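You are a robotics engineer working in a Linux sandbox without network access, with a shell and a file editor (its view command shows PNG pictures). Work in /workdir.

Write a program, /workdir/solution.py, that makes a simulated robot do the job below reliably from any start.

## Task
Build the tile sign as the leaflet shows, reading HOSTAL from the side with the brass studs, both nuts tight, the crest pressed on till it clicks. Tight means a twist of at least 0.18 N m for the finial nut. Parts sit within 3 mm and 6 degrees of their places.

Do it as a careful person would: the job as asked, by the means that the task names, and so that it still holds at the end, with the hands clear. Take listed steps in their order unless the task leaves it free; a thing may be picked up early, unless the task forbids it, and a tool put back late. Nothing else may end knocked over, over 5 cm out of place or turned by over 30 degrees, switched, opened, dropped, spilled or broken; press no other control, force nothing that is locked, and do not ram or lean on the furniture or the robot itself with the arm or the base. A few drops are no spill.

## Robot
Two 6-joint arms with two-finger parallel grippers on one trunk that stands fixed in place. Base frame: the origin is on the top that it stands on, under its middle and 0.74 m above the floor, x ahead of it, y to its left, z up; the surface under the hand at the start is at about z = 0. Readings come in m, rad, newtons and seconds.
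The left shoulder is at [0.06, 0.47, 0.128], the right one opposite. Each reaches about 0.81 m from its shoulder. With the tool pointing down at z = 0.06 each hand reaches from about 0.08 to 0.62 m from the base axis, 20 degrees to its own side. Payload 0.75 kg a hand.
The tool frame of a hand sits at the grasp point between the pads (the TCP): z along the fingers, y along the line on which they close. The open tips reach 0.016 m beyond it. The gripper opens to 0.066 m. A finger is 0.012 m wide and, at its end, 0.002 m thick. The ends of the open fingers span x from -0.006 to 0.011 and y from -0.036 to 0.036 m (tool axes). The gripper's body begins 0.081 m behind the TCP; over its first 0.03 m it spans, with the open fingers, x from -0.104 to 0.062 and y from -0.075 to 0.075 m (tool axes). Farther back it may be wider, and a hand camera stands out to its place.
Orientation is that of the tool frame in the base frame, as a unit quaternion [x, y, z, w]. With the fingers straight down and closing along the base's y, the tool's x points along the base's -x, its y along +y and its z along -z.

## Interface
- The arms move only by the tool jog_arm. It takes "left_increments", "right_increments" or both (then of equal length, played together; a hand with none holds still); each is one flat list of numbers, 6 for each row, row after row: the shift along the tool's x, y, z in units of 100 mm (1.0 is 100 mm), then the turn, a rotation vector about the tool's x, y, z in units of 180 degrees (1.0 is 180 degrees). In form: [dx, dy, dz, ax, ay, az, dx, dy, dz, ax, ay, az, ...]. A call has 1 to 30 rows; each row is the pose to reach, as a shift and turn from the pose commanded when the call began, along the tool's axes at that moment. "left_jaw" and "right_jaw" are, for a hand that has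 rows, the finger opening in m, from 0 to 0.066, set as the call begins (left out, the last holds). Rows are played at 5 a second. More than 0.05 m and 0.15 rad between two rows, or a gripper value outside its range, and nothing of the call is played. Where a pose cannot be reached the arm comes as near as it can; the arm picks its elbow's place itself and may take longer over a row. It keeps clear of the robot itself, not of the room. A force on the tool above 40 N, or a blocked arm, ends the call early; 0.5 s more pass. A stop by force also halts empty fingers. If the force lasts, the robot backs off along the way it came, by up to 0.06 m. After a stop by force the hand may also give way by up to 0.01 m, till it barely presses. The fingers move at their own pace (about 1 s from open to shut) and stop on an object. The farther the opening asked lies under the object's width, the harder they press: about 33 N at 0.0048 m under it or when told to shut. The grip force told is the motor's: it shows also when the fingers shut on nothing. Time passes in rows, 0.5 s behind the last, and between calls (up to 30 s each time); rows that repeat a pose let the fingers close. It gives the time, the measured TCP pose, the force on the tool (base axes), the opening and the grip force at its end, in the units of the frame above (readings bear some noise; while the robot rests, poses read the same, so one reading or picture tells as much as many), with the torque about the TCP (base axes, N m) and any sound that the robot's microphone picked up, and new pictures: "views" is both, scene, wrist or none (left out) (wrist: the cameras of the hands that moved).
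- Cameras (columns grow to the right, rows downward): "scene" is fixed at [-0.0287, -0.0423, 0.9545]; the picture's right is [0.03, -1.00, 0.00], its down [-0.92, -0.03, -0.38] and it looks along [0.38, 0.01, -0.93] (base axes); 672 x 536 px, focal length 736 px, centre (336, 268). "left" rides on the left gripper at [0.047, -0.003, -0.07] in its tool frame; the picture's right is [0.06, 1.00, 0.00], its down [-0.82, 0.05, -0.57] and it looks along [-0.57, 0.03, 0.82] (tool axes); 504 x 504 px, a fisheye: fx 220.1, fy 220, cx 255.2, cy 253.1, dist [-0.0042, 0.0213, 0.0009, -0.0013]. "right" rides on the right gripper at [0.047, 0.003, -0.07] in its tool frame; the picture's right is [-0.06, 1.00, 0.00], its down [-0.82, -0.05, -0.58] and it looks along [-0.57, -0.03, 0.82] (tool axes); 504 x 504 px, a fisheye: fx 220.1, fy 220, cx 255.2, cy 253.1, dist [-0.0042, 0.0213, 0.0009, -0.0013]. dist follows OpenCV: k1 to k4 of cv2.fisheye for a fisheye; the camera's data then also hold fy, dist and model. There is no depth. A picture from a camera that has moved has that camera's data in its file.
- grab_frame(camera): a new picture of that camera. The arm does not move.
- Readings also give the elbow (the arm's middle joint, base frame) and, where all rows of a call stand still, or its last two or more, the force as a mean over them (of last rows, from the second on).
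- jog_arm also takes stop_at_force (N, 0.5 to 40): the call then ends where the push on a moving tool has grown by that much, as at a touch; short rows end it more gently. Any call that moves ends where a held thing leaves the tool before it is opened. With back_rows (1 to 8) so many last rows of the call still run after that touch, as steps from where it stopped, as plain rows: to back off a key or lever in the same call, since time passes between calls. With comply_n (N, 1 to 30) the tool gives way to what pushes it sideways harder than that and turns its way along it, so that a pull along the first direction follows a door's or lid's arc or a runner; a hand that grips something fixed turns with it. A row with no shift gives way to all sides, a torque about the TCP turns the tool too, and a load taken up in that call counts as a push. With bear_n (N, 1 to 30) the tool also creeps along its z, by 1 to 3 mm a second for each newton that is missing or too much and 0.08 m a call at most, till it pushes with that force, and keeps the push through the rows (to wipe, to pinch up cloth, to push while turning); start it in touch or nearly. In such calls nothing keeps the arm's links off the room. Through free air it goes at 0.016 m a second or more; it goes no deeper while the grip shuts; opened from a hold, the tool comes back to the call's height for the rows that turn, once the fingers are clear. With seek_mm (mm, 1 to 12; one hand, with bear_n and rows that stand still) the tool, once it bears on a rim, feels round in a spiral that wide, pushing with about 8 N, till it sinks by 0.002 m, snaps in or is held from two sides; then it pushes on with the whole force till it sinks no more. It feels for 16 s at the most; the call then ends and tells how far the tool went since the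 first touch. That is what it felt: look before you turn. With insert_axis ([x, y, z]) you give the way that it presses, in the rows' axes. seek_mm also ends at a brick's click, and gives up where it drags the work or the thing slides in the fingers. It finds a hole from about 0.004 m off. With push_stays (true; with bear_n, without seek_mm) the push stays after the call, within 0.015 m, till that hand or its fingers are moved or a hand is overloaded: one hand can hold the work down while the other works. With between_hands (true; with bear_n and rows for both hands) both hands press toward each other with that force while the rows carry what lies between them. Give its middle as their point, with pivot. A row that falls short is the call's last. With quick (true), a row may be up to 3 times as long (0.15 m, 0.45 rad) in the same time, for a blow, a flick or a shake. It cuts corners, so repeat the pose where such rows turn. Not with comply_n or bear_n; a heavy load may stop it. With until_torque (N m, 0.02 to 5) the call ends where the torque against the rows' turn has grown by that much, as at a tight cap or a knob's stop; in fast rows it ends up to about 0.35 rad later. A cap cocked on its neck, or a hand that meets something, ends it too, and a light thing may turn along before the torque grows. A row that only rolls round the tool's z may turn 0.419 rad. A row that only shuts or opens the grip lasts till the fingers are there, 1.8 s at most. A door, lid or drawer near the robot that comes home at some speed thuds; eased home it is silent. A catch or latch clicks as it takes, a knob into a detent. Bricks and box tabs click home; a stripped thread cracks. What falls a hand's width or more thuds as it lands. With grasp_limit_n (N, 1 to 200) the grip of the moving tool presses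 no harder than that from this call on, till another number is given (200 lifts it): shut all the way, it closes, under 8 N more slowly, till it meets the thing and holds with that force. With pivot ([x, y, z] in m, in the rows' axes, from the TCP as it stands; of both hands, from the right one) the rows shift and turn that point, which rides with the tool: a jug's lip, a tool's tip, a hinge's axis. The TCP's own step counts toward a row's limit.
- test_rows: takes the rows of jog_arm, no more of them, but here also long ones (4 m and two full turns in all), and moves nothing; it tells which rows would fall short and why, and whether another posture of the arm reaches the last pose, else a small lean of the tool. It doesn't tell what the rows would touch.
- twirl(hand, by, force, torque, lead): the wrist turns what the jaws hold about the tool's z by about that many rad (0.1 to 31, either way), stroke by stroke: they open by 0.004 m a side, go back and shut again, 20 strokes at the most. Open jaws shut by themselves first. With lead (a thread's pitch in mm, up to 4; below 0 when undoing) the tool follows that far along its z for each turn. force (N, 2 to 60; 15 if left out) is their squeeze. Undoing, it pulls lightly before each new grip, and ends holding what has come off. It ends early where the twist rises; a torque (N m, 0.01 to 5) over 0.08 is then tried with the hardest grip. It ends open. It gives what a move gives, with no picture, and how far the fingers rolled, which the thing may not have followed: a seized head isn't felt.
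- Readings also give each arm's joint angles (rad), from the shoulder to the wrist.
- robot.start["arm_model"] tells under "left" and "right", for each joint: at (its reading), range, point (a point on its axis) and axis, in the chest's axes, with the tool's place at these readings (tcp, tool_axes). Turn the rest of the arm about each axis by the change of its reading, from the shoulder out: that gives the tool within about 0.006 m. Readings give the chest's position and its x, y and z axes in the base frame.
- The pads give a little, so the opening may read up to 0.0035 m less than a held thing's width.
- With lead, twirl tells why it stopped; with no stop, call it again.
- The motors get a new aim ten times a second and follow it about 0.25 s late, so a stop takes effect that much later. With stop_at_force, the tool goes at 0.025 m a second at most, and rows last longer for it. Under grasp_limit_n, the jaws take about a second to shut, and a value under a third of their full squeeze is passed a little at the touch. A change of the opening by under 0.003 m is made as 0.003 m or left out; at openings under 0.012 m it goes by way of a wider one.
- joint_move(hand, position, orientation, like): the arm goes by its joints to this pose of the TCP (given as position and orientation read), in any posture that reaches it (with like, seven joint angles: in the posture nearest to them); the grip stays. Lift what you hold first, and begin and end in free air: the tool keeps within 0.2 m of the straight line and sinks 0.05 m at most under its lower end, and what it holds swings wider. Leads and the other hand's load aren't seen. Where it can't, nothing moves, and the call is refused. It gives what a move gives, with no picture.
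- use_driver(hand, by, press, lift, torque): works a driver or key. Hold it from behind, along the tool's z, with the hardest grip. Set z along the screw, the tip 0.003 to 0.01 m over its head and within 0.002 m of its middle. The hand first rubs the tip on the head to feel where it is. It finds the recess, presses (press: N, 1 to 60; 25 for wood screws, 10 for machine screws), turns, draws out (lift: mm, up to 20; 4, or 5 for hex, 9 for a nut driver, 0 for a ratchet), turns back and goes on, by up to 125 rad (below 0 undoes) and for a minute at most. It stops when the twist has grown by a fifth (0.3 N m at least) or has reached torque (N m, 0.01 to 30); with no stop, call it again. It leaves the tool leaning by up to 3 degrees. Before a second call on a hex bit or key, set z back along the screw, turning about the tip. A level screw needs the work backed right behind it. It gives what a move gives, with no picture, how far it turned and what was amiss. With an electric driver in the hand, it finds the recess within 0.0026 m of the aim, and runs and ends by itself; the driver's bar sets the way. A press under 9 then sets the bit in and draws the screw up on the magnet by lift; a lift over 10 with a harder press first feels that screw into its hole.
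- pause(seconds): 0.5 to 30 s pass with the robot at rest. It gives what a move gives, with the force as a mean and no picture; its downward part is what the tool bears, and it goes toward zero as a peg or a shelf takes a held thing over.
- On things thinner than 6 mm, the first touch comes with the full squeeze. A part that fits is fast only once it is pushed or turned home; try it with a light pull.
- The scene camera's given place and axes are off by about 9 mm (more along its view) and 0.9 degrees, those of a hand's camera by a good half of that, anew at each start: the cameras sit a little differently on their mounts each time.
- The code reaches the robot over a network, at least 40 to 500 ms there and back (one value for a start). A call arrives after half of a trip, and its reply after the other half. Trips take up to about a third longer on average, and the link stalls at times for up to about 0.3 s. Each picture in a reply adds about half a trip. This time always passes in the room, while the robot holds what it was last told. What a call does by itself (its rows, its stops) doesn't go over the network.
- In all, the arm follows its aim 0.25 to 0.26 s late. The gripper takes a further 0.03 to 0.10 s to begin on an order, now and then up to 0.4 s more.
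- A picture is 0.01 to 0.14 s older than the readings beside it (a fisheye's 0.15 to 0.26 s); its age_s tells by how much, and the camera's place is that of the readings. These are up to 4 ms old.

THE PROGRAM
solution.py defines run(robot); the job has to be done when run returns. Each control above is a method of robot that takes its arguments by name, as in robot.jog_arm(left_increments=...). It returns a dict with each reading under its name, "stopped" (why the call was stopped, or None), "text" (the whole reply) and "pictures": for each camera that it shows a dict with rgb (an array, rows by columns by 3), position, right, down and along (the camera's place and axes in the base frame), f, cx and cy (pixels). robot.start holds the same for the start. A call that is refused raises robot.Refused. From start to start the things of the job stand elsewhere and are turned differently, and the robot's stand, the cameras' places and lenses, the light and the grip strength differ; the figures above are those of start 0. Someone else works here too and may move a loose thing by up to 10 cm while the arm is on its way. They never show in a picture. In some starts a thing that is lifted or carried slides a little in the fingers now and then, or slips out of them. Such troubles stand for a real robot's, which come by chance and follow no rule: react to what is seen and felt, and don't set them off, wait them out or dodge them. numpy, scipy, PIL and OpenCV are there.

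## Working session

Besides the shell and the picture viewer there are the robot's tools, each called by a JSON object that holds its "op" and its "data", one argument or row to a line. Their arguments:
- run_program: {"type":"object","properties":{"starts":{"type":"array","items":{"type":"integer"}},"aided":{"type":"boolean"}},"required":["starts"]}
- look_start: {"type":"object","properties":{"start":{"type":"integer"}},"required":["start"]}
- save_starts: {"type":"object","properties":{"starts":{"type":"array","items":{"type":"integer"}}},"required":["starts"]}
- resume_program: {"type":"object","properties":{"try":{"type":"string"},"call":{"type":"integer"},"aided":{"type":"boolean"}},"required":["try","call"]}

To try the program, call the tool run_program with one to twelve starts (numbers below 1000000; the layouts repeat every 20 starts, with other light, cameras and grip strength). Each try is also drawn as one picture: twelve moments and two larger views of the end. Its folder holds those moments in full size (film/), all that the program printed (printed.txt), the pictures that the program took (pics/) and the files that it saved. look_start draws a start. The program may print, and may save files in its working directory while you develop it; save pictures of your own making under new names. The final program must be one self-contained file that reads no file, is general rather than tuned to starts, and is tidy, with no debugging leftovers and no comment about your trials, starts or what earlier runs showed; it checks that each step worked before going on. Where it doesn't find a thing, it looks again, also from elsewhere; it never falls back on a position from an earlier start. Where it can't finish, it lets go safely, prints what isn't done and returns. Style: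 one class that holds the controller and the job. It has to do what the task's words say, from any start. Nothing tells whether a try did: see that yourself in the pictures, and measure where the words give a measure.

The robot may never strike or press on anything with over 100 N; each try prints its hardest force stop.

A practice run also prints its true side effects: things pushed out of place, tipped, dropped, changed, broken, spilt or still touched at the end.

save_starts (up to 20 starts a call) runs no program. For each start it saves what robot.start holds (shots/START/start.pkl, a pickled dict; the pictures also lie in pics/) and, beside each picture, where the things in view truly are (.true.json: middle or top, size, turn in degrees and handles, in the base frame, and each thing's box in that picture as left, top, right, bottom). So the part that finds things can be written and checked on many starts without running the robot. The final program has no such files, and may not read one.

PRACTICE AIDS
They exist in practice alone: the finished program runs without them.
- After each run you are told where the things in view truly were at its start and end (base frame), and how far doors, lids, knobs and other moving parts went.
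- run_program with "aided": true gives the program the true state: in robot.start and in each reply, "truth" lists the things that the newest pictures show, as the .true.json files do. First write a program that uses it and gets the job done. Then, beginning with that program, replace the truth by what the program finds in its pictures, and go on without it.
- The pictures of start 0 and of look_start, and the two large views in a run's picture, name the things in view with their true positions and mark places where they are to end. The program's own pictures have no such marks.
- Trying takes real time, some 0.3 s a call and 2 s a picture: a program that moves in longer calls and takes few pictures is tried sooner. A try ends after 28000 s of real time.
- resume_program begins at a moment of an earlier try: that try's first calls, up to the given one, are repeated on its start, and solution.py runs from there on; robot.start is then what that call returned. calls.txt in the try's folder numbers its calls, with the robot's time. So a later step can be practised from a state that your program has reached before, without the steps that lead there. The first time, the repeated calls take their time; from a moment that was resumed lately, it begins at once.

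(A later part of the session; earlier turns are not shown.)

{"op": "run_program", "data": {
  "starts": [131,166,146,108,117,107,109,126,138,154,173,199]
}}

```text
start 131: the program ran to its end; ended at 1301 s after 710 calls; force stops 0; side effects: none; picture: runs/040_start131/film.png
truly, at the start (base frame, m): sign stand middle [0.417, -0.025, 0.067], turned -85.0 degrees; blue letter tile middle [0.366, 0.327, 0.05], turned -90.0 degrees; yellow letter tile middle [0.415, -0.268, 0.05], turned -90.0 degrees; green letter tile middle [0.365, -0.353, 0.05], turned -90.0 degrees; orange letter tile middle [0.316, 0.242, 0.05], turned -90.0 degrees; red letter tile middle [0.416, 0.242, 0.05], turned -90.0 degrees; purple letter tile middle [0.315, -0.268, 0.05], turned -90.0 degrees; top bar middle [0.255, -0.013, 0.032], turned -90.0 degrees; finial nut middle [0.372, 0.387, 0.027], turned 18.0 degrees; finial nut middle [0.208, -0.109, 0.027], turned -18.0 degrees; flower crest middle [0.288, -0.362, 0.022], turned 137.0 degrees; beige work board middle [0.36, -0.013, 0.013], turned -90.0 degrees; tile sign leaflet middle [0.64, 0.0, 0.133], turned -90.0 degrees
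truly, at the end (base frame, m): sign stand middle [0.417, -0.025, 0.067], turned -85.0 degrees; blue letter tile middle [0.405, 0.114, 0.066], turned -85.0 degrees; yellow letter tile middle [0.41, 0.06, 0.066], turned -85.0 degrees; green letter tile middle [0.415, 0.003, 0.066], turned -85.0 degrees; orange letter tile middle [0.42, -0.053, 0.066], turned -85.0 degrees; red letter tile middle [0.425, -0.108, 0.066], turned -85.0 degrees; purple letter tile middle [0.43, -0.164, 0.066], turned -85.0 degrees; top bar middle [0.417, -0.024, 0.114], turned -85.0 degrees; finial nut middle [0.401, 0.151, 0.125], turned -28.0 degrees; finial nut middle [0.433, -0.201, 0.125], turned -59.0 degrees; flower crest middle [0.417, -0.024, 0.145], turned 95.0 degrees
The sign is built.
calls 710 looks 142 real 1047

start 166: the program ran to its end; ended at 2050 s after 1121 calls; force stops 5, the hardest at 44 N; side effects: none; picture: runs/040_start166/film.png
truly, at the start (base frame, m): sign stand middle [0.335, 0.052, 0.067], turned 97.0 degrees; blue letter tile middle [0.336, 0.385, 0.05], turned -88.0 degrees; yellow letter tile middle [0.41, -0.208, 0.05], turned -88.0 degrees; green letter tile middle [0.363, -0.295, 0.05], turned -88.0 degrees; orange letter tile middle [0.29, 0.298, 0.05], turned -88.0 degrees; red letter tile middle [0.39, 0.302, 0.05], turned -88.0 degrees; purple letter tile middle [0.31, -0.212, 0.05], turned -88.0 degrees; top bar middle [0.24, 0.041, 0.032], turned -88.0 degrees; finial nut middle [0.19, 0.263, 0.027], turned 170.0 degrees; finial nut middle [0.375, -0.182, 0.027], turned 86.0 degrees; flower crest middle [0.468, 0.127, 0.022], turned 74.0 degrees; beige work board middle [0.345, 0.045, 0.013], turned -88.0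 degrees; tile sign leaflet middle [0.647, 0.013, 0.133], turned -90.0 degrees
truly, at the end (base frame, m): sign stand middle [0.337, 0.051, 0.067], turned 97.0 degrees; blue letter tile middle [0.354, -0.089, 0.066], turned 97.0 degrees; yellow letter tile middle [0.347, -0.032, 0.066], turned 97.0 degrees; green letter tile middle [0.34, 0.023, 0.066], turned 96.0 degrees; orange letter tile middle [0.333, 0.079, 0.066], turned 98.0 degrees; red letter tile middle [0.326, 0.134, 0.066], turned 98.0 degrees; purple letter tile middle [0.319, 0.189, 0.066], turned 97.0 degrees; top bar middle [0.336, 0.05, 0.114], turned -83.0 degrees; finial nut middle [0.314, 0.227, 0.125], turned 164.0 degrees; finial nut middle [0.359, -0.125, 0.125], turned -20.0 degrees; flower crest middle [0.336, 0.05, 0.145], turned 98.0 degrees; beige work board middle [0.345, 0.044, 0.013], turned -88.0 degrees
H: a pose is out of the left arm's reach
L: the left arm was stopped: stopped in row 7 (left hand): the force on the tool passed its limit at 42 N (the readings are from after the stop); the commanded pose is now the measured one
L: the left arm was stopped: stopped in row 8 (left hand): the force on the tool passed its limit at 42 N (the readings are from after the stop); the commanded pose is now the measured one
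L: the left arm was stopped: stopped in row 8 (left hand): the force on the tool passed its limit at 40 N (the readings are from after the stop); the commanded pose is now the measured one
L: the left arm was stopped: stopped in row 9 (left hand): the force on the tool passed its limit at 44 N (the readings are from after the stop); the commanded pose is now the measured one
L: the left arm was stopped: stopped in row 6 (left hand): the force on the tool passed its limit at 40 N (the readings are from after the stop); the commanded pose is now the measured one
bar: the bar slipped out of the fingers
The sign is built.
calls 1121 looks 246 real 1550

start 146: the program ran to its end; ended at 1403 s after 861 calls; force stops 0; side effects: none; picture: runs/040_start146/film.png
truly, at the start (base frame, m): sign stand middle [0.335, 0.052, 0.067], turned 97.0 degrees; blue letter tile middle [0.336, 0.385, 0.05], turned -88.0 degrees; yellow letter tile middle [0.41, -0.208, 0.05], turned -88.0 degrees; green letter tile middle [0.363, -0.295, 0.05], turned -88.0 degrees; orange letter tile middle [0.29, 0.298, 0.05], turned -88.0 degrees; red letter tile middle [0.39, 0.302, 0.05], turned -88.0 degrees; purple letter tile middle [0.31, -0.212, 0.05], turned -88.0 degrees; top bar middle [0.24, 0.041, 0.032], turned -88.0 degrees; finial nut middle [0.19, 0.263, 0.027], turned 170.0 degrees; finial nut middle [0.375, -0.182, 0.027], turned 86.0 degrees; flower crest middle [0.468, 0.128, 0.022], turned 74.0 degrees; beige work board middle [0.345, 0.045, 0.013], turned -88.0 degrees; tile sign leaflet middle [0.647, 0.013, 0.133], turned -90.0 degrees
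truly, at the end (base frame, m): sign stand middle [0.335, 0.052, 0.067], turned 97.0 degrees; blue letter tile middle [0.354, -0.087, 0.066], turned 97.0 degrees; yellow letter tile middle [0.346, -0.031, 0.066], turned 96.0 degrees; green letter tile middle [0.339, 0.025, 0.066], turned 96.0 degrees; orange letter tile middle [0.332, 0.08, 0.066], turned 98.0 degrees; red letter tile middle [0.325, 0.135, 0.066], turned 97.0 degrees; purple letter tile middle [0.317, 0.19, 0.066], turned 97.0 degrees; top bar middle [0.335, 0.051, 0.114], turned -83.0 degrees; finial nut middle [0.313, 0.228, 0.125], turned 167.0 degrees; finial nut middle [0.358, -0.123, 0.125], turned -88.0 degrees; flower crest middle [0.468, 0.128, 0.022], turned 74.0 degrees; beige work board middle [0.345, 0.045, 0.013], turned -88.0 degrees
L: the L would not go in
crest: no chain of grasps takes the crest to its place
crest: no chain of grasps takes the crest to its place
crest: no chain of grasps takes the crest to its place
crest: no chain of grasps takes the crest to its place
crest: no chain of grasps takes the crest to its place
crest: no chain of grasps takes the crest to its place
crest: no chain of grasps takes the crest to its place
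crest: no chain of grasps takes the crest to its place
crest: no chain of grasps takes the crest to its place
Stopped, as the crest could not be fitted. Not fitted: crest.
calls 861 looks 177 real 1129

start 108: the program ran to its end; ended at 1267 s after 732 calls; force stops 0; side effects: none; picture: runs/040_start108/film.png
truly, at the start (base frame, m): sign stand middle [0.371, -0.1, 0.067], turned -90.0 degrees; blue letter tile middle [0.368, 0.24, 0.05], turned -90.0 degrees; yellow letter tile middle [0.423, -0.354, 0.05], turned -90.0 degrees; green letter tile middle [0.374, -0.44, 0.05], turned -90.0 degrees; orange letter tile middle [0.319, 0.155, 0.05], turned -90.0 degrees; red letter tile middle [0.419, 0.156, 0.05], turned -90.0 degrees; purple letter tile middle [0.323, -0.355, 0.05], turned -90.0 degrees; top bar middle [0.261, -0.101, 0.032], turned -90.0 degrees; finial nut middle [0.247, 0.225, 0.027], turned 9.0 degrees; finial nut middle [0.268, -0.406, 0.027], turned -119.0 degrees; flower crest middle [0.495, -0.186, 0.022], turned 100.0 degrees; beige work board middle [0.366, -0.1, 0.013], turned -90.0 degrees; tile sign leaflet middle [0.645, 0.033, 0.133], turned -89.0 degrees
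truly, at the end (base frame, m): sign stand middle [0.371, -0.1, 0.067], turned -90.0 degrees; blue letter tile middle [0.37, 0.04, 0.066], turned -89.0 degrees; yellow letter tile middle [0.371, -0.015, 0.066], turned -89.0 degrees; green letter tile middle [0.371, -0.072, 0.066], turned -90.0 degrees; orange letter tile middle [0.372, -0.127, 0.066], turned -90.0 degrees; red letter tile middle [0.372, -0.183, 0.066], turned -89.0 degrees; purple letter tile middle [0.372, -0.24, 0.066], turned -90.0 degrees; top bar middle [0.371, -0.1, 0.114], turned -89.0 degrees; finial nut middle [0.37, 0.077, 0.125], turned -6.0 degrees; finial nut middle [0.372, -0.277, 0.125], turned -120.0 degrees; flower crest middle [0.495, -0.186, 0.022], turned 100.0 degrees; beige work board middle [0.366, -0.1, 0.013], turned -90.0 degrees
A: there is no room to take the A this way
bar: the bar slipped out of the fingers
second nut: the right arm fell short of its aim
crest: no chain of grasps takes the crest to its place
crest: no chain of grasps takes the crest to its place
crest: no chain of grasps takes the crest to its place
crest: no chain of grasps takes the crest to its place
crest: no chain of grasps takes the crest to its place
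crest: no chain of grasps takes the crest to its place
crest: no chain of grasps takes the crest to its place
crest: no chain of grasps takes the crest to its place
crest: no chain of grasps takes the crest to its place
Stopped, as the crest could not be fitted. Not fitted: crest.
calls 732 looks 164 real 1050

start 117: the program ran to its end; ended at 1188 s after 621 calls; force stops 0; side effects: none; picture: runs/040_start117/film.png
truly, at the start (base frame, m): sign stand middle [0.353, 0.002, 0.067], turned -87.0 degrees; blue letter tile middle [0.338, 0.341, 0.05], turned -87.0 degrees; yellow letter tile middle [0.414, -0.251, 0.05], turned -87.0 degrees; green letter tile middle [0.368, -0.338, 0.05], turned -87.0 degrees; orange letter tile middle [0.292, 0.254, 0.05], turned -87.0 degrees; red letter tile middle [0.392, 0.259, 0.05], turned -87.0 degrees; purple letter tile middle [0.314, -0.255, 0.05], turned -87.0 degrees; top bar middle [0.243, -0.003, 0.032], turned -87.0 degrees; finial nut middle [0.194, 0.089, 0.027], turned 95.0 degrees; finial nut middle [0.474, -0.038, 0.027], turned 171.0 degrees; flower crest middle [0.476, 0.037, 0.022], turned -137.0 degrees; beige work board middle [0.348, 0.002, 0.013], turned -87.0 degrees; tile sign leaflet middle [0.64, 0.0, 0.133], turned -90.0 degrees
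truly, at the end (base frame, m): sign stand middle [0.353, 0.002, 0.067], turned -87.0 degrees; blue letter tile middle [0.347, 0.142, 0.066], turned -87.0 degrees; yellow letter tile middle [0.349, 0.085, 0.066], turned -88.0 degrees; green letter tile middle [0.352, 0.029, 0.066], turned -87.0 degrees; orange letter tile middle [0.354, -0.027, 0.066], turned -88.0 degrees; red letter tile middle [0.357, -0.082, 0.066], turned -87.0 degrees; purple letter tile middle [0.359, -0.138, 0.066], turned -87.0 degrees; top bar middle [0.354, 0.001, 0.114], turned -88.0 degrees; finial nut middle [0.345, 0.179, 0.125], turned 60.0 degrees; finial nut middle [0.361, -0.175, 0.125], turned 77.0 degrees; flower crest middle [0.354, 0.001, 0.145], turned 92.0 degrees
The sign is built.
calls 621 looks 139 real 995

start 107: the program ran to its end; ended at 1374 s after 859 calls; force stops 0; side effects: none; picture: runs/040_start107/film.png
truly, at the start (base frame, m): sign stand middle [0.363, -0.035, 0.067], turned -91.0 degrees; blue letter tile middle [0.367, 0.305, 0.05], turned -91.0 degrees; yellow letter tile middle [0.41, -0.291, 0.05], turned -91.0 degrees; green letter tile middle [0.359, -0.375, 0.05], turned -91.0 degrees; orange letter tile middle [0.316, 0.22, 0.05], turned -91.0 degrees; red letter tile middle [0.416, 0.219, 0.05], turned -91.0 degrees; purple letter tile middle [0.31, -0.29, 0.05], turned -91.0 degrees; top bar middle [0.253, -0.034, 0.032], turned -91.0 degrees; finial nut middle [0.227, 0.237, 0.027], turned -49.0 degrees; finial nut middle [0.478, 0.052, 0.027], turned 67.0 degrees; flower crest middle [0.507, -0.29, 0.021], turned 101.0 degrees; beige work board middle [0.358, -0.035, 0.013], turned -91.0 degrees; tile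 sign leaflet middle [0.64, 0.0, 0.133], turned -90.0 degrees
truly, at the end (base frame, m): sign stand middle [0.363, -0.035, 0.067], turned -91.0 degrees; blue letter tile middle [0.365, 0.105, 0.066], turned -90.0 degrees; yellow letter tile middle [0.364, 0.05, 0.066], turned -90.0 degrees; green letter tile middle [0.364, -0.007, 0.066], turned -90.0 degrees; orange letter tile middle [0.363, -0.064, 0.066], turned -91.0 degrees; red letter tile middle [0.362, -0.118, 0.066], turned -91.0 degrees; purple letter tile middle [0.361, -0.175, 0.066], turned -92.0 degrees; top bar middle [0.362, -0.036, 0.114], turned -91.0 degrees; finial nut middle [0.366, 0.142, 0.125], turned -78.0 degrees; finial nut middle [0.361, -0.212, 0.125], turned 53.0 degrees; flower crest middle [0.362, -0.036, 0.145], turned 88.0 degrees; beige work board middle [0.358, -0.035, 0.013], turned -91.0 degrees
crest: the crest would not go in
The sign is built.
calls 859 looks 193 real 1136

start 109: the program ran to its end; ended at 1378 s after 700 calls; force stops 0; side effects: none; picture: runs/040_start109/film.png
truly, at the start (base frame, m): sign stand middle [0.346, 0.034, 0.067], turned -89.0 degrees; blue letter tile middle [0.338, 0.374, 0.05], turned -89.0 degrees; yellow letter tile middle [0.402, -0.22, 0.05], turned -89.0 degrees; green letter tile middle [0.354, -0.306, 0.05], turned -89.0 degrees; orange letter tile middle [0.29, 0.288, 0.05], turned -89.0 degrees; red letter tile middle [0.39, 0.29, 0.05], turned -89.0 degrees; purple letter tile middle [0.302, -0.222, 0.05], turned -89.0 degrees; top bar middle [0.236, 0.032, 0.032], turned -89.0 degrees; finial nut middle [0.422, 0.066, 0.027], turned 76.0 degrees; finial nut middle [0.251, -0.33, 0.027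], turned 71.0 degrees; flower crest middle [0.446, -0.315, 0.022], turned -172.0 degrees; beige work board middle [0.341, 0.034, 0.013], turned -89.0 degrees; tile sign leaflet middle [0.638, 0.016, 0.133], turned -91.0 degrees
truly, at the end (base frame, m): sign stand middle [0.346, 0.034, 0.067], turned -89.0 degrees; blue letter tile middle [0.343, 0.173, 0.066], turned -89.0 degrees; yellow letter tile middle [0.345, 0.119, 0.066], turned -89.0 degrees; green letter tile middle [0.346, 0.063, 0.066], turned -89.0 degrees; orange letter tile middle [0.347, 0.006, 0.066], turned -89.0 degrees; red letter tile middle [0.349, -0.05, 0.066], turned -89.0 degrees; purple letter tile middle [0.35, -0.107, 0.066], turned -89.0 degrees; top bar middle [0.346, 0.033, 0.114], turned -89.0 degrees; finial nut middle [0.342, 0.211, 0.125], turned -151.0 degrees; finial nut middle [0.35, -0.143, 0.125], turned 81.0 degrees; flower crest middle [0.346, 0.033, 0.145], turned 91.0 degrees; beige work board middle [0.341, 0.034, 0.013], turned -89.0 degrees
bar: a pose is out of the left arm's reach
first nut: there is no free way for the left arm
first nut: there is no free way for the left arm
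first nut: there is no free way for the left arm
second nut: the right arm fell short of its aim
The sign is built.
calls 700 looks 146 real 1055

start 126: the program ran to its end; ended at 1608 s after 918 calls; force stops 0; side effects: none; picture: runs/040_start126/film.png
truly, at the start (base frame, m): sign stand middle [0.335, 0.052, 0.067], turned 97.0 degrees; blue letter tile middle [0.336, 0.385, 0.05], turned -88.0 degrees; yellow letter tile middle [0.41, -0.208, 0.05], turned -88.0 degrees; green letter tile middle [0.363, -0.295, 0.05], turned -88.0 degrees; orange letter tile middle [0.29, 0.298, 0.05], turned -88.0 degrees; red letter tile middle [0.39, 0.302, 0.05], turned -88.0 degrees; purple letter tile middle [0.31, -0.212, 0.05], turned -88.0 degrees; top bar middle [0.24, 0.041, 0.032], turned -88.0 degrees; finial nut middle [0.19, 0.263, 0.027], turned 170.0 degrees; finial nut middle [0.375, -0.182, 0.027], turned 86.0 degrees; flower crest middle [0.468, 0.128, 0.022], turned 74.0 degrees; beige work board middle [0.345, 0.045, 0.013], turned -88.0 degrees; tile sign leaflet middle [0.647, 0.013, 0.133], turned -90.0 degrees
truly, at the end (base frame, m): sign stand middle [0.336, 0.052, 0.067], turned 97.0 degrees; blue letter tile middle [0.353, -0.087, 0.066], turned 97.0 degrees; yellow letter tile middle [0.347, -0.03, 0.066], turned 97.0 degrees; green letter tile middle [0.339, 0.025, 0.066], turned 96.0 degrees; orange letter tile middle [0.332, 0.08, 0.066], turned 98.0 degrees; red letter tile middle [0.325, 0.135, 0.066], turned 98.0 degrees; purple letter tile middle [0.318, 0.191, 0.066], turned 97.0 degrees; top bar middle [0.335, 0.052, 0.114], turned -83.0 degrees; finial nut middle [0.313, 0.228, 0.125], turned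 156.0 degrees; finial nut middle [0.358, -0.123, 0.125], turned -17.0 degrees; flower crest middle [0.335, 0.052, 0.145], turned 96.0 degrees; beige work board middle [0.345, 0.045, 0.013], turned -88.0 degrees
first nut: the first nut is not where it was seen
The sign is built.
calls 918 looks 202 real 1260

start 138: the program ran to its end; ended at 1796 s after 741 calls; force stops 0; side effects: none; picture: runs/040_start138/film.png
truly, at the start (base frame, m): sign stand middle [0.346, -0.081, 0.067], turned -88.0 degrees; blue letter tile middle [0.333, 0.259, 0.05], turned -88.0 degrees; yellow letter tile middle [0.406, -0.334, 0.05], turned -88.0 degrees; green letter tile middle [0.36, -0.421, 0.05], turned -88.0 degrees; orange letter tile middle [0.286, 0.172, 0.05], turned -88.0 degrees; red letter tile middle [0.386, 0.176, 0.05], turned -88.0 degrees; purple letter tile middle [0.306, -0.338, 0.05], turned -88.0 degrees; top bar middle [0.236, -0.085, 0.032], turned -88.0 degrees; finial nut middle [0.458, 0.149, 0.027], turned 113.0 degrees; finial nut middle [0.345, -0.54, 0.011], turned 112.0 degrees; flower crest middle [0.445, 0.008, 0.022], turned 89.0 degrees; beige work board middle [0.341, -0.081, 0.013], turned -88.0 degrees; tile sign leaflet middle [0.641, -0.108, 0.133], turned -92.0 degrees
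truly, at the end (base frame, m): sign stand middle [0.346, -0.081, 0.067], turned -88.0 degrees; blue letter tile middle [0.341, 0.059, 0.066], turned -88.0 degrees; yellow letter tile middle [0.395, -0.315, 0.029], turned -44.0 degrees; green letter tile middle [0.36, -0.421, 0.05], turned -88.0 degrees; orange letter tile middle [0.286, 0.172, 0.05], turned -88.0 degrees; red letter tile middle [0.386, 0.176, 0.05], turned -88.0 degrees; purple letter tile middle [0.306, -0.338, 0.05], turned -88.0 degrees; top bar middle [0.236, -0.085, 0.032], turned -88.0 degrees; finial nut middle [0.458, 0.15, 0.027], turned 113.0 degrees; flower crest middle [0.445, 0.008, 0.022], turned 89.0 degrees; beige work board middle [0.341, -0.081, 0.013], turned -88.0 degrees
O: the O slipped out of the fingers
O: the O is not where it seemed to be
O: the O was not found
O: the O was not found
O: the O was not found
O: the O is not where it seemed to be
O: the O is not where it seemed to be
O: the O was not found
O: the O is not where it seemed to be
Stopped, as the O could not be fitted. Not fitted: O, S, T, A, L, bar, first nut, second nut, crest.
calls 741 looks 327 real 1727

start 154: the program ran to its end; ended at 1177 s after 704 calls; force stops 0; side effects: none; picture: runs/040_start154/film.png
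truly, at the start (base frame, m): sign stand middle [0.367, -0.091, 0.067], turned -90.0 degrees; blue letter tile middle [0.366, 0.249, 0.05], turned -90.0 degrees; yellow letter tile middle [0.417, -0.346, 0.05], turned -90.0 degrees; green letter tile middle [0.367, -0.431, 0.05], turned -90.0 degrees; orange letter tile middle [0.316, 0.164, 0.05], turned -90.0 degrees; red letter tile middle [0.416, 0.164, 0.05], turned -90.0 degrees; purple letter tile middle [0.317, -0.346, 0.05], turned -90.0 degrees; top bar middle [0.257, -0.091, 0.032], turned -90.0 degrees; finial nut middle [0.405, 0.247, 0.027], turned 29.0 degrees; finial nut middle [0.162, -0.076, 0.011], turned -78.0 degrees; flower crest middle [0.462, 0.129, 0.022], turned 96.0 degrees; beige work board middle [0.362, -0.091, 0.013], turned -90.0 degrees; tile sign leaflet middle [0.64, -0.1, 0.133], turned -90.0 degrees
truly, at the end (base frame, m): sign stand middle [0.367, -0.091, 0.067], turned -90.0 degrees; blue letter tile middle [0.367, 0.05, 0.066], turned -89.0 degrees; yellow letter tile middle [0.367, -0.007, 0.066], turned -90.0 degrees; green letter tile middle [0.367, -0.062, 0.066], turned -90.0 degrees; orange letter tile middle [0.367, -0.119, 0.066], turned -90.0 degrees; red letter tile middle [0.366, -0.174, 0.066], turned -90.0 degrees; purple letter tile middle [0.366, -0.231, 0.066], turned -90.0 degrees; top bar middle [0.367, -0.091, 0.114], turned -90.0 degrees; finial nut middle [0.367, 0.086, 0.125], turned -10.0 degrees; finial nut middle [0.367, -0.268, 0.125], turned -48.0 degrees; flower crest middle [0.367, -0.091, 0.145], turned 90.0 degrees; beige work board middle [0.362, -0.091, 0.013], turned -90.0 degrees
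The sign is built.
calls 704 looks 165 real 1028

start 173: the program ran to its end; ended at 1424 s after 773 calls; force stops 0; side effects: none; picture: runs/040_start173/film.png
truly, at the start (base frame, m): sign stand middle [0.364, 0.029, 0.067], turned -90.0 degrees; blue letter tile middle [0.362, 0.369, 0.05], turned -90.0 degrees; yellow letter tile middle [0.415, -0.225, 0.05], turned -90.0 degrees; green letter tile middle [0.366, -0.311, 0.05], turned -90.0 degrees; orange letter tile middle [0.312, 0.284, 0.05], turned -90.0 degrees; red letter tile middle [0.412, 0.285, 0.05], turned -90.0 degrees; purple letter tile middle [0.315, -0.226, 0.05], turned -90.0 degrees; top bar middle [0.254, 0.029, 0.032], turned -90.0 degrees; finial nut middle [0.407, 0.446, 0.027], turned -156.0 degrees; finial nut middle [0.167, 0.017, 0.011], turned 72.0 degrees; flower crest middle [0.487, -0.1, 0.022], turned -167.0 degrees; beige work board middle [0.359, 0.029, 0.013], turned -90.0 degrees; tile sign leaflet middle [0.64, 0.05, 0.133], turned -90.0 degrees
truly, at the end (base frame, m): sign stand middle [0.364, 0.029, 0.067], turned -90.0 degrees; blue letter tile middle [0.362, 0.169, 0.066], turned -89.0 degrees; yellow letter tile middle [0.363, 0.113, 0.066], turned -89.0 degrees; green letter tile middle [0.363, 0.056, 0.066], turned -89.0 degrees; orange letter tile middle [0.364, 0.0, 0.066], turned -91.0 degrees; red letter tile middle [0.365, -0.055, 0.066], turned -90.0 degrees; purple letter tile middle [0.365, -0.111, 0.066], turned -90.0 degrees; top bar middle [0.364, 0.03, 0.114], turned 90.0 degrees; finial nut middle [0.362, 0.206, 0.125], turned 145.0 degrees; finial nut middle [0.365, -0.148, 0.125], turned -172.0 degrees;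 flower crest middle [0.364, 0.03, 0.145], turned 90.0 degrees; beige work board middle [0.359, 0.029, 0.013], turned -90.0 degrees
second nut: the second nut is not where it was seen
second nut: the second nut is not where it was seen
second nut: there is no room to take the second nut this way
The sign is built.
calls 773 looks 176 real 1142

start 199: the program ran to its end; ended at 1117 s after 673 calls; force stops 0; side effects: none; picture: runs/040_start199/film.png
truly, at the start (base frame, m): sign stand middle [0.302, 0.009, 0.067], turned -89.0 degrees; blue letter tile middle [0.347, 0.328, 0.05], turned -90.0 degrees; yellow letter tile middle [0.398, -0.267, 0.05], turned -90.0 degrees; green letter tile middle [0.348, -0.352, 0.05], turned -90.0 degrees; orange letter tile middle [0.297, 0.243, 0.05], turned -90.0 degrees; red letter tile middle [0.397, 0.243, 0.05], turned -90.0 degrees; purple letter tile middle [0.298, -0.267, 0.05], turned -90.0 degrees; top bar middle [0.238, -0.012, 0.032], turned -90.0 degrees; finial nut middle [0.377, 0.136, 0.027], turned -116.0 degrees; finial nut middle [0.397, 0.061, 0.027], turned -178.0 degrees; flower crest middle [0.457, -0.22, 0.022], turned -171.0 degrees; beige work board middle [0.343, -0.012, 0.013], turned -90.0 degrees; tile sign leaflet middle [0.629, 0.002, 0.133], turned -88.0 degrees
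truly, at the end (base frame, m): sign stand middle [0.302, 0.009, 0.067], turned -89.0 degrees; blue letter tile middle [0.3, 0.149, 0.066], turned -90.0 degrees; yellow letter tile middle [0.301, 0.094, 0.066], turned -90.0 degrees; green letter tile middle [0.301, 0.037, 0.066], turned -89.0 degrees; orange letter tile middle [0.302, -0.02, 0.066], turned -90.0 degrees; red letter tile middle [0.302, -0.075, 0.066], turned -90.0 degrees; purple letter tile middle [0.303, -0.131, 0.066], turned -89.0 degrees; top bar middle [0.301, 0.009, 0.114], turned -89.0 degrees; finial nut middle [0.3, 0.186, 0.125], turned -14.0 degrees; finial nut middle [0.303, -0.168, 0.125], turned -138.0 degrees; flower crest middle [0.301, 0.009, 0.145], turned 91.0 degrees; beige work board middle [0.343, -0.012, 0.013], turned -90.0 degrees
The sign is built.
calls 673 looks 152 real 989
```

```bash
cd /workdir; ls; wc -l src/*.py; ls runs | tail -30
```

```text
ba.py
ba0.pkl
ba2.py
brief.sh
cams0.pkl
cams14.pkl
cfg.json
devlib.py
ed.py
eng.py
forces.py
geo.py
harness.py
light.npy
log.txt
mk.sh
off.py
p_cal.py
p_crest1.py
p_crest2.py
p_fric.py
p_nut1.py
p_nut2.py
p_nut3.py
paints.pkl
pics
probe1.py
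runs
shapes.py
sheet.py
shots
show.sh
solution.py
src
src_v1
src_v2
src_v3
src_v4
start0
stats.py
studs.pkl
supp.py
t1.py
t10.py
t11.py
t12.py
t13.py
t14.py
t15.py
t16.py
t17.py
t18.py
t19.py
t2.py
t20.py
t21.py
t22.py
t23.py
t24.py
t25.py
t26.py
t27.py
t28.py
t29.py
t3.py
t30.py
t31.py
t32.py
t33.py
t34.py
t35.py
t36.py
t37.py
t38.py
t39.py
t4.py
t40.py
t41.py
t42.py
t43.py
t44.py
t45.py
t5.py
t6.py
t7.py
t8.py
t9.py
tight.py
v
wander.py
zoom.py
zs.py
  155 src/a_geo.py
  285 src/b_shapes.py
   55 src/c_grasps.py
  599 src/d_see.py
  273 src/e_move.py
  438 src/f_job.py
 1805 total
032_start110
032_start112
032_start117
033_start102
033_start105
033_start109
039_start102
039_start103
039_start104
039_start105
039_start122
039_start131
039_start141
039_start161
039_start164
039_start166
039_start175
039_start190
040_start107
040_start108
040_start109
040_start117
040_start126
040_start131
040_start138
040_start146
040_start154
040_start166
040_start173
040_start199
```

```bash
cd /workdir; cat src/f_job.py
```

```text
    # ------------------------------------------------------------------------------- surveying

    def tour(self, attempt):
        """Takes fresh pictures of the table with the free hands, on later attempts from other places."""
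        self.views = []
        for arm in self.arms:
            self.park(arm)
            self.look(arm)
        for arm in [arm for arm in self.arms if not arm.holding]:
            for x, y, z, tilt in TOUR:
                if not attempt:
                    self.hover(arm, x, y, z, tilt)
                elif not self.watch(arm, self.random.uniform((x - 0.08, y - 0.12, 0), (x + 0.15, y + 0.2, 0))
                                    * (1, arm.side, 0) + 0.03 * Z, nearest=0.24):
                    continue
                self.look(arm)
            self.park(arm)

    def find_board(self):
        for attempt in range(4):
            self.board.pose, self.views = None, []
            for arm in self.arms:
                self.hover(arm, 0.22 + 0.03 * attempt, 0.33 - 0.04 * attempt, 0.24, 0)
                self.look(arm)
            self.place_board()
            supports = []
            for arm in self.arms:
                self.look(arm)
                supports.append(self.board.support)
            if min(supports) > 0.45:
                return
        raise RuntimeError('the board was not found')

    def survey(self, wanted):
        """Looks for all things whose places are not known, until the wanted ones are found; gives those missing."""
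        for attempt in range(4):
            if any(thing.pose is None for thing in wanted):
                self.tour(attempt)
                for thing in self.things:
                    if thing.pose is None:
                        self.find(thing, self.views)
        return [thing for thing in wanted if thing.pose is None]

    def look_closer(self, thing):
        """Checks from close by how a small or fallen thing lies, and finds it anew there if in doubt."""
        point = apply(self.frame(thing), thing.shape.centres[0])
        arm = self.arms[int(point[1] < 0)]
        self.park(self.other(arm))
        self.views, supports = [], []
        for line in (X, Y, -Y):
            if self.watch(arm, point, nearest=0.17, lines=line[None]):
                self.look(arm)
                supports.append(thing.support)
        if supports and (thing.paint == 'brass' or np.median(supports) < 0.75) and not self.find(thing, self.views):
            self.lose(thing, f'the {thing.name} is not where it seemed to be')

    # ------------------------------------------------------------------------------- handling

    def settle(self, arm, tool, tolerance):
        """Goes to a pose and corrects until the fingertips are within a tolerance of their place."""
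        for _ in range(5):
            self.reach(arm, tool)
            if np.linalg.norm(self.miss(arm, tool, 0.012 * Z)) < tolerance:
                break

    def take(self, arm, thing, grasp):
        """Closes a hand on a thing, wherever it stands or is held."""
        def backed(distance):
            return self.frame(thing) @ grasp.pose @ pose(-distance * Z)

        self.set_jaws(arm, grasp.width + 0.018)
        self.travel(arm, self.postures(arm, backed(0.055)))
        for distance in (0.028, 0.006):
            view = self.look(arm)
            if thing.parent is self.board:
                self.track(thing, view)
                self.expect(thing, 0.4)
            if self.clearance(arm, self.postures(arm, backed(0)), None, self.obstacles(without=thing)) <= 0:
                raise RuntimeError(f'there is no room to take the {thing.name} this way')
            self.settle(arm, backed(distance), 3.5 * MM)
        self.settle(arm, backed(0), 1.5 * MM)
        self.grip(arm, thing, grasp)
        believed = inverse(self.frame(arm)) @ self.frame(thing)
        slide = difference(believed, inverse(grasp.pose)) * (1, 0, 1, 0, 1, 0)
        self.put(thing, arm, self.frame(arm) @ nudge(inverse(grasp.pose), slide), (1.5, 1, 1.5), (1, 2, 1))
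        arm.holding, arm.grasp = thing, grasp

    def grip(self, arm, thing, grasp, newtons=200):
        """Shuts the fingers, and checks by their opening that the thing is between them."""
        self.set_jaws(arm, 0, newtons)
        if not -4.5 * MM < arm.opening - grasp.width < 2.5 * MM:
            if thing.parent is self.other(arm):
                raise RuntimeError(f'the {thing.name} could not be handed over')
            self.lose(thing, f'the fingers missed the {thing.name}')

    def let_go(self, arm):
        """Opens a hand and draws it back along its fingers."""
        arm.holding = None
        self.set_jaws(arm, arm.opening + 0.018)
        self.reach(arm, self.frame(arm) @ pose(-0.055 * Z), 0.015, touching=True)

    def carry(self, arm, frame):
        """Takes the held thing to a pose in free air, and sees whether it has slid in the fingers."""
        self.travel(arm, self.postures(arm, frame @ inverse(arm.holding.pose)))
        self.look(arm)

    def observe(self, arm, points, tools=(), lines=None):
        """Has the other hand look at points of this hand's load, by default across the plane in which it may slide.

        It keeps out of this hand's way to some tool poses.
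        """
        helper, tool = self.other(arm), self.frame(arm)
        way = np.vstack([apply(each, hand_shape(66).points) for each in (tool, *tools)])
        self.unsettle(arm.holding, (2.5, 0.3, 2.5), (0.3, 3, 0.3))
        for point in sorted(points, key=lambda point: -arm.side * point[1]):
            if self.watch(helper, point, way, lines=np.outer((1, -1), tool[:3, 1]) if lines is None else lines):
                self.look(helper)

    def show_print(self, arm):
        """Holds a tile up with its face toward the other hand's camera, to see which way up it is."""
        tile, frames = arm.holding, self.stations(arm.holding)[1]
        tools = frames @ inverse(tile.pose)
        self.carry(arm, frames[np.argmin(
            strain(self.postures(arm, tools)) + 2 * tools[:, 2, 2] + 4 * frames[:, :3, 0] @ (0, -arm.side, 0.5))])
        self.observe(arm, apply(self.frame(tile), tile.shape.centres[:1]), lines=self.frame(tile)[None, :3, 0])
        upright = self.heed_print(tile, self.views[-1:]) if tile.support > 0.7 else 0
        tile.tumbled = abs(upright) < 0.5
        if upright < 0:
            arm.grasp = Record(width=arm.grasp.width, cost=0, final=False)

    def hand_over(self, giver, hold):
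        """Passes a thing to the other hand, unless it turns out to have slid too far for that."""
        thing, corners = giver.holding, giver.holding.shape.corners
        self.carry(giver, hold.frame)
        self.observe(giver, apply(self.frame(thing), thing.shape.centres[:1]))
        if self.share(Record(pose=inverse(thing.pose), width=giver.grasp.width), hold.grasp):
            if np.abs(apply(self.frame(thing), corners) - apply(hold.frame, corners)).max() > 0.01:
                self.carry(giver, hold.frame)
            self.take(hold.arm, thing, hold.grasp)
            self.let_go(giver)
            self.park(giver)

    def set_down(self, arm, frame):
        thing = arm.holding
        self.carry(arm, pose(LIFT * Z) @ frame)
        for height in (0.012, 0.004):
            self.settle(arm, pose(height * Z) @ frame @ inverse(thing.pose), 3 * MM)
        self.reach(arm, pose(-2 * MM * Z) @ frame @ inverse(thing.pose), 0.003, touching=True)
        self.put(thing, self.board, frame, 0, 0)
        thing.tumbled = False
        self.loosen(thing, 4)
        self.let_go(arm)
        self.look(arm)

    def fetch(self, thing):
        """Gets a part into a hand in a grasp that can fit it.

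        Gives the arm, the chosen home, and whether the part is engaged there already.
        """
        for _ in range(12):
            if thing.parent is self.board and (thing.tumbled or thing.paint == 'brass'):
                self.look_closer(thing)
            first, second, *rest = self.plan(thing)
            arm = first.arm
            self.park(self.other(arm))
            if thing.parent is self.stand:
                self.take(arm, thing, first.grasp)
                return arm, self.nearest_home(thing, self.frame(thing)), True
            if arm.holding is None:
                self.take(arm, thing, first.grasp)
                self.reach(arm, pose(self.lift_for(thing) * Z) @ self.frame(arm), touching=True)
            elif thing.tumbled and thing.name in WORD:
                self.show_print(arm)
            elif second.kind == 'air':
                self.hand_over(arm, rest[0])
            elif second.kind == 'board':
                self.set_down(arm, second.frame)
            else:
                return arm, inverse(self.frame(self.stand)) @ second.frame, False
        raise RuntimeError(f'the {thing.name} could not be brought into a fitting grasp')

    # -------------------------------------------------------------------------------- fitting

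    def above(self, arm, home, height_mm):
        """The tool pose that holds the part at a height above its home; the crest's home shares the bar's play."""
        play = self.bar.pose[:2, 3] if arm.holding is self.crest else (0, 0)
        return self.frame(self.stand) @ pose((*play, height_mm * MM)) @ home @ inverse(arm.holding.pose)

    def bring(self, arm, home, height_mm, sights):
        """Carries the part over its home, and has the other hand look at points of it, given in millimetres."""
        arm.holding.brought = True
        self.carry(arm, self.above(arm, home, height_mm) @ arm.holding.pose)
        self.expect(self.stand, 0.45)
        self.settle(arm, self.above(arm, home, height_mm - 4), 5 * MM)
        self.observe(arm, apply(self.frame(self.stand) @ home, np.array(sights) * MM),
                     [self.above(arm, home, height) for height in (0, height_mm / 2)])

    def look_both(self):
        for arm in self.arms:
            self.look(arm)
            self.expect(self.stand, 0.45)

    def enter(self, arm, home, keys, gate, depth):
        """Lines up the part's key points over an opening, and eases them in by a depth; all is in millimetres.

        The opening takes hold of the part `gate` above its home. A part that lags
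        behind the hand's aim has met a rim, and is lifted and lined up again.
        """
        part = arm.holding

        def aim(height):
            return self.above(arm, aside @ home, gate + height), apply(part.pose, np.array(keys) * MM)

        def level():
            return self.miss(arm, *aim(0))[:, 2].max() / MM

        for attempt in range(7):
            aside = pose(np.r_[self.random.normal(size=2), 0] * 0.22 * MM * attempt)
            self.settle(arm, aim(13)[0], 4 * MM)
            for approach in range(6):
                self.reach(arm, aim(9)[0])
                self.creep(arm, *aim(6))
                if not approach:
                    self.look_both()
                for height in (4, 2):
                    self.creep(arm, *aim(height))
                if np.abs(self.miss(arm, *aim(2))[:, :2]).max() < (0.8 + 0.15 * approach) * MM:
                    break
            for height in np.arange(-3, -depth - 9, -4):
                self.creep(arm, *aim(height), touching=True)
                if not -depth - 1.5 < level() < height + 6:
                    break
            self.unsettle(self.stand, (0.2, 0.2, 0), (0, 0, 0.05))
            self.unsettle(part, (0.7, 0.2, 0.7), (0.2, 1.3, 0.2))
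            self.look_both()
            if level() < -depth:
                return
            self.reach(arm, pose((9 - level()) * MM * Z) @ self.frame(arm), touching=True)
        raise RuntimeError(f'the {part.name} would not go in')

    def leave(self, arm, home):
        """Lets go of a part that has been brought home."""
        self.put(arm.holding, self.stand, self.frame(self.stand) @ home, (1, 1, 3), 1)
        arm.holding.fitted = True
        self.let_go(arm)

    def insert_tile(self, tile):
        arm, home, engaged = self.fetch(tile)
        if not engaged:
            self.bring(arm, home, 95, [(0, 0, 70)])
            top = END_TOP if tile.name in (WORD[0], WORD[-1]) else POST_TOP
            self.enter(arm, home, ((0, -25, 0), (0, 25, 0)), top - RAIL_TOP, top - POST_TOP + 7)
            for height in (32, 15):
                self.reach(arm, self.above(arm, home, height), 0.005, touching=True)
        self.reach(arm, self.above(arm, home, -1), 0.005, touching=True)
        self.leave(arm, home)

    def place_bar(self, bar):
        arm, home, engaged = self.fetch(bar)
        if not engaged:
            holes = np.array([(0, -STUD_OUT, 0), (0, STUD_OUT, 0)])
            self.bring(arm, home, 38, holes + 20 * Z)
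            self.enter(arm, home, holes, STUD_TOP - END_TOP, 4.5)
        self.reach(arm, self.above(arm, home, -2), 0.003, touching=True)
        self.leave(arm, home)

    def assign_studs(self, nut, other):
        """Gives each nut the stud that lies more on its side."""
        seats = sorted(pose(np.array([(0, end * STUD_OUT, END_TOP + BAR_THICK) for end in (-1, 1)]) * MM),
                       key=lambda seat: (self.frame(self.stand) @ seat)[1, 3],
                       reverse=self.frame(nut)[1, 3] > self.frame(self.stand if other.pose is None else other)[1, 3])
        nut.homes, other.homes = (seat @ turn(Z, np.arange(12) * 30 * DEG) for seat in seats)

    def screw_nut(self, nut):
        """Sets a nut on its stud, runs it down with a light grip, and tightens it with a firm one."""
        if nut.homes is None:
            self.assign_studs(nut, self.nuts[nut is self.nuts[0]])
        arm, home, engaged = self.fetch(nut)
        if not engaged:
            self.bring(arm, home, 35, [(0, 0, 15)])
            self.enter(arm, home, ((0, 0, 0),), STUD_TOP - END_TOP - BAR_THICK, 2.5)
            self.reach(arm, self.above(arm, home, 1), 0.003, touching=True)
            if self.miss(arm, self.above(arm, home, 0), np.zeros(3))[2] < 4 * MM:
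                self.lose(self.stand, f'the {nut.name} sank beside its stud')
            self.park(self.other(arm))
        seat = self.frame(self.stand) @ nut.homes[0]
        self.put(nut, self.stand, seat @ pose((inverse(seat) @ self.frame(nut))[2, 3] * Z), 0.3, 0.3)
        arm.holding, snug, enough = None, False, TIGHT
        for _ in range(18):
            if snug:
                twist = self.tighten(arm)
                if twist > enough:
                    nut.fitted = True
                    return self.let_go(arm)
                snug, enough = twist > 0.15, max(enough - 0.03, 0.26)
            else:
                snug = self.roll(arm, STROKE, until_torque=0.12)['stopped'] is not None
            self.regrip(arm, nut, snug)
        raise RuntimeError(f'the {nut.name} did not come tight')

    def regrip(self, arm, nut, firmly):
        """Opens, rises clear of the bar, turns back, and grips anew: lightly on the axis, or firmly mid-pad."""
        def tool(aside):
            axis = self.frame(nut) @ arm.grasp.pose
            return tool_pose(axis[:3, 3], axis[:3, 2], self.frame(arm)[:3, 1]) @ pose(-aside * X)

        self.set_jaws(arm, arm.grasp.width + 0.016)
        if np.linalg.norm(self.miss(arm, tool(0), 0.012 * Z)[:2]) > 0.016:
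            raise RuntimeError(f'the fingers slid off the {nut.name}')
        self.settle(arm, pose(3 * MM * Z) @ tool(0), 3.5 * MM)
        self.roll(arm, -STROKE)
        self.unsettle(nut, (0, 0, 1.2), 0)
        self.look(arm)
        self.settle(arm, tool(2.5 * MM * firmly), (1.2 if firmly else 2.5) * MM)
        self.grip(arm, nut, arm.grasp, 200 if firmly else 18)

    def tighten(self, arm):
        """Turns on in small steps, until the twist is ample or the fingers wander; gives the twist reached.

        The twist rises and falls as the fingers ride over the nut's facets, so its peak is what counts.
        """
        start, twists = self.frame(arm), [0, 0]
        while len(twists) < 20 and sorted(twists)[-2] <= TIGHT and (
                np.linalg.norm(self.miss(arm, start, 0.012 * Z)[:2]) < 4.5 * MM):
            twists.append(self.roll(arm, arm.aim[5] + 0.04)[arm.name + '_wrist_torque'][2])
        return sorted(twists)[-2]

    def press_crest(self, crest):
        arm, home, engaged = self.fetch(crest)
        keys = np.array(((0, -10, -STEM_END), (0, 10, -STEM_END)))
        if not engaged:
            self.bring(arm, home, 35, [(0, 0, -25)])
            self.enter(arm, home, keys, TENON_TOP - BAR_THICK, 3.2)
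        self.sounds = []
        for height in (2, 0):
            self.creep(arm, self.above(arm, home, height), apply(crest.pose, keys * MM), touching=True)
        rest, point = arm.aim, self.frame(crest)[:3, 3]
        levers = np.array([np.cross(point - frame[:3, 3], -Z) @ frame[:3, :3] @ axis
                           for (axis, _), frame in zip(CHAIN, links(arm.shoulder, arm.joints + arm.offset))])
        for newtons in range(8, 40, 5):
            stopped = self.jog(arm, np.array([rest + newtons * levers / STIFFNESS] * 3))['stopped']
            clicked = any(word in sound for sound in self.sounds for word in ('snap', 'click'))
            if clicked or stopped:
                break
        self.jog(arm, np.linspace(arm.aim, arm.joints - arm.droop, 5)[1:])
        if not clicked:
            raise RuntimeError('the crest did not click')
        self.leave(arm, home)

    def inspect(self, part):
        """Checks in pictures that a fitted part sits in its place."""
        point = apply(self.frame(part), part.shape.corners.max(0) * (0, 0, 0.8))
        for attempt in range(4):
            arm = self.arms[attempt % 2]
            if attempt < 2 or self.watch(arm, point):
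                self.look(arm)
                error = min(np.abs(apply(part.pose, part.shape.corners) - apply(home, part.shape.corners))[:, 2].max()
                            for home in part.homes)
                if part.samples >= 25 and part.support > 0.5:
                    part.fitted = error < 3 * MM
                    if part.fitted:
                        return
        self.lose(part, f'the {part.name} does not sit in its place')

    # -------------------------------------------------------------------------------- the job

    def withdraw(self):
        """After a mishap, gets the hands out of whatever they are near, free hands first."""
        for arm in sorted(self.arms, key=lambda arm: arm.holding is not None):
            with contextlib.suppress(RuntimeError):
                self.synchronise(arm)
                if arm.holding and arm.holding.parent is arm:
                    self.set_jaws(arm, 0)
                    if self.frame(arm.holding)[2, 3] < 0.15:
                        self.reach(arm, pose(arm.holding.rise * Z) @ self.frame(arm), touching=True)
                elif arm.holding or self.frame(arm)[2, 3] < 0.16 or (
                        self.clearance(arm, arm.joints, arm.opening, self.obstacles(arm)) < 0.02):
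                    self.let_go(arm)
        for arm in self.arms:
            if not arm.holding:
                self.set_jaws(arm, 0.066)
        for thing in self.known():
            if thing.parent is self.board:
                self.loosen(thing, 2)

    def install(self, part, fit):
        """Fits a part and checks it; after a mishap, finds it again and tries anew."""
        self.stand.doubted = 0
        for attempt in range(9):
            try:
                if attempt:
                    self.withdraw()
                missing = self.survey([self.stand, part])
                if missing:
                    raise RuntimeError(f'the {missing[0].name} was not found')
                part.fitted = part.fitted and part.parent is self.stand
                if not part.fitted:
                    fit(part)
                return self.inspect(part)
            except (RuntimeError, self.robot.Refused) as mishap:
                print(f'{part.name}: {mishap}')
        raise RuntimeError(f'the {part.name} could not be fitted')

    def put_away(self, arm):
        """Lays what a hand still holds on a free place of the board."""
        thing = arm.holding
        frames = self.resting(thing, self.free_spots(thing, 70) @ pose(rotation=self.frame(thing)[:3, :3]))
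        obstacles = self.obstacles(arm)
        for frame in sorted(frames, key=lambda frame: strain(self.postures(arm, frame @ inverse(thing.pose)))):
            if self.hindrance(arm, frame @ inverse(thing.pose), arm.grasp.width, LIFT, obstacles) < 5:
                return self.set_down(arm, frame)

    def build(self):
        """Does the leaflet's steps in their order, and leaves the hands clear."""
        try:
            self.find_board()
            self.survey(self.things)
            for tile in self.tiles:
                self.install(tile, self.insert_tile)
            self.install(self.bar, self.place_bar)
            for nut in self.nuts:
                self.install(nut, self.screw_nut)
            self.install(self.crest, self.press_crest)
            print('The sign is built.')
        except (RuntimeError, self.robot.Refused) as mishap:
            left = [part.name for part in (*self.tiles, self.bar, *self.nuts, self.crest) if not part.fitted]
            print(f'Stopped, as {mishap}. Not fitted: {", ".join(left)}.')
            with contextlib.suppress(RuntimeError, self.robot.Refused):
                self.withdraw()
        for arm in self.arms:
            with contextlib.suppress(RuntimeError, self.robot.Refused):
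                if arm.holding:
                    self.put_away(arm)
                self.park(arm)


def run(robot):
    SignBuilder(robot).build()
```

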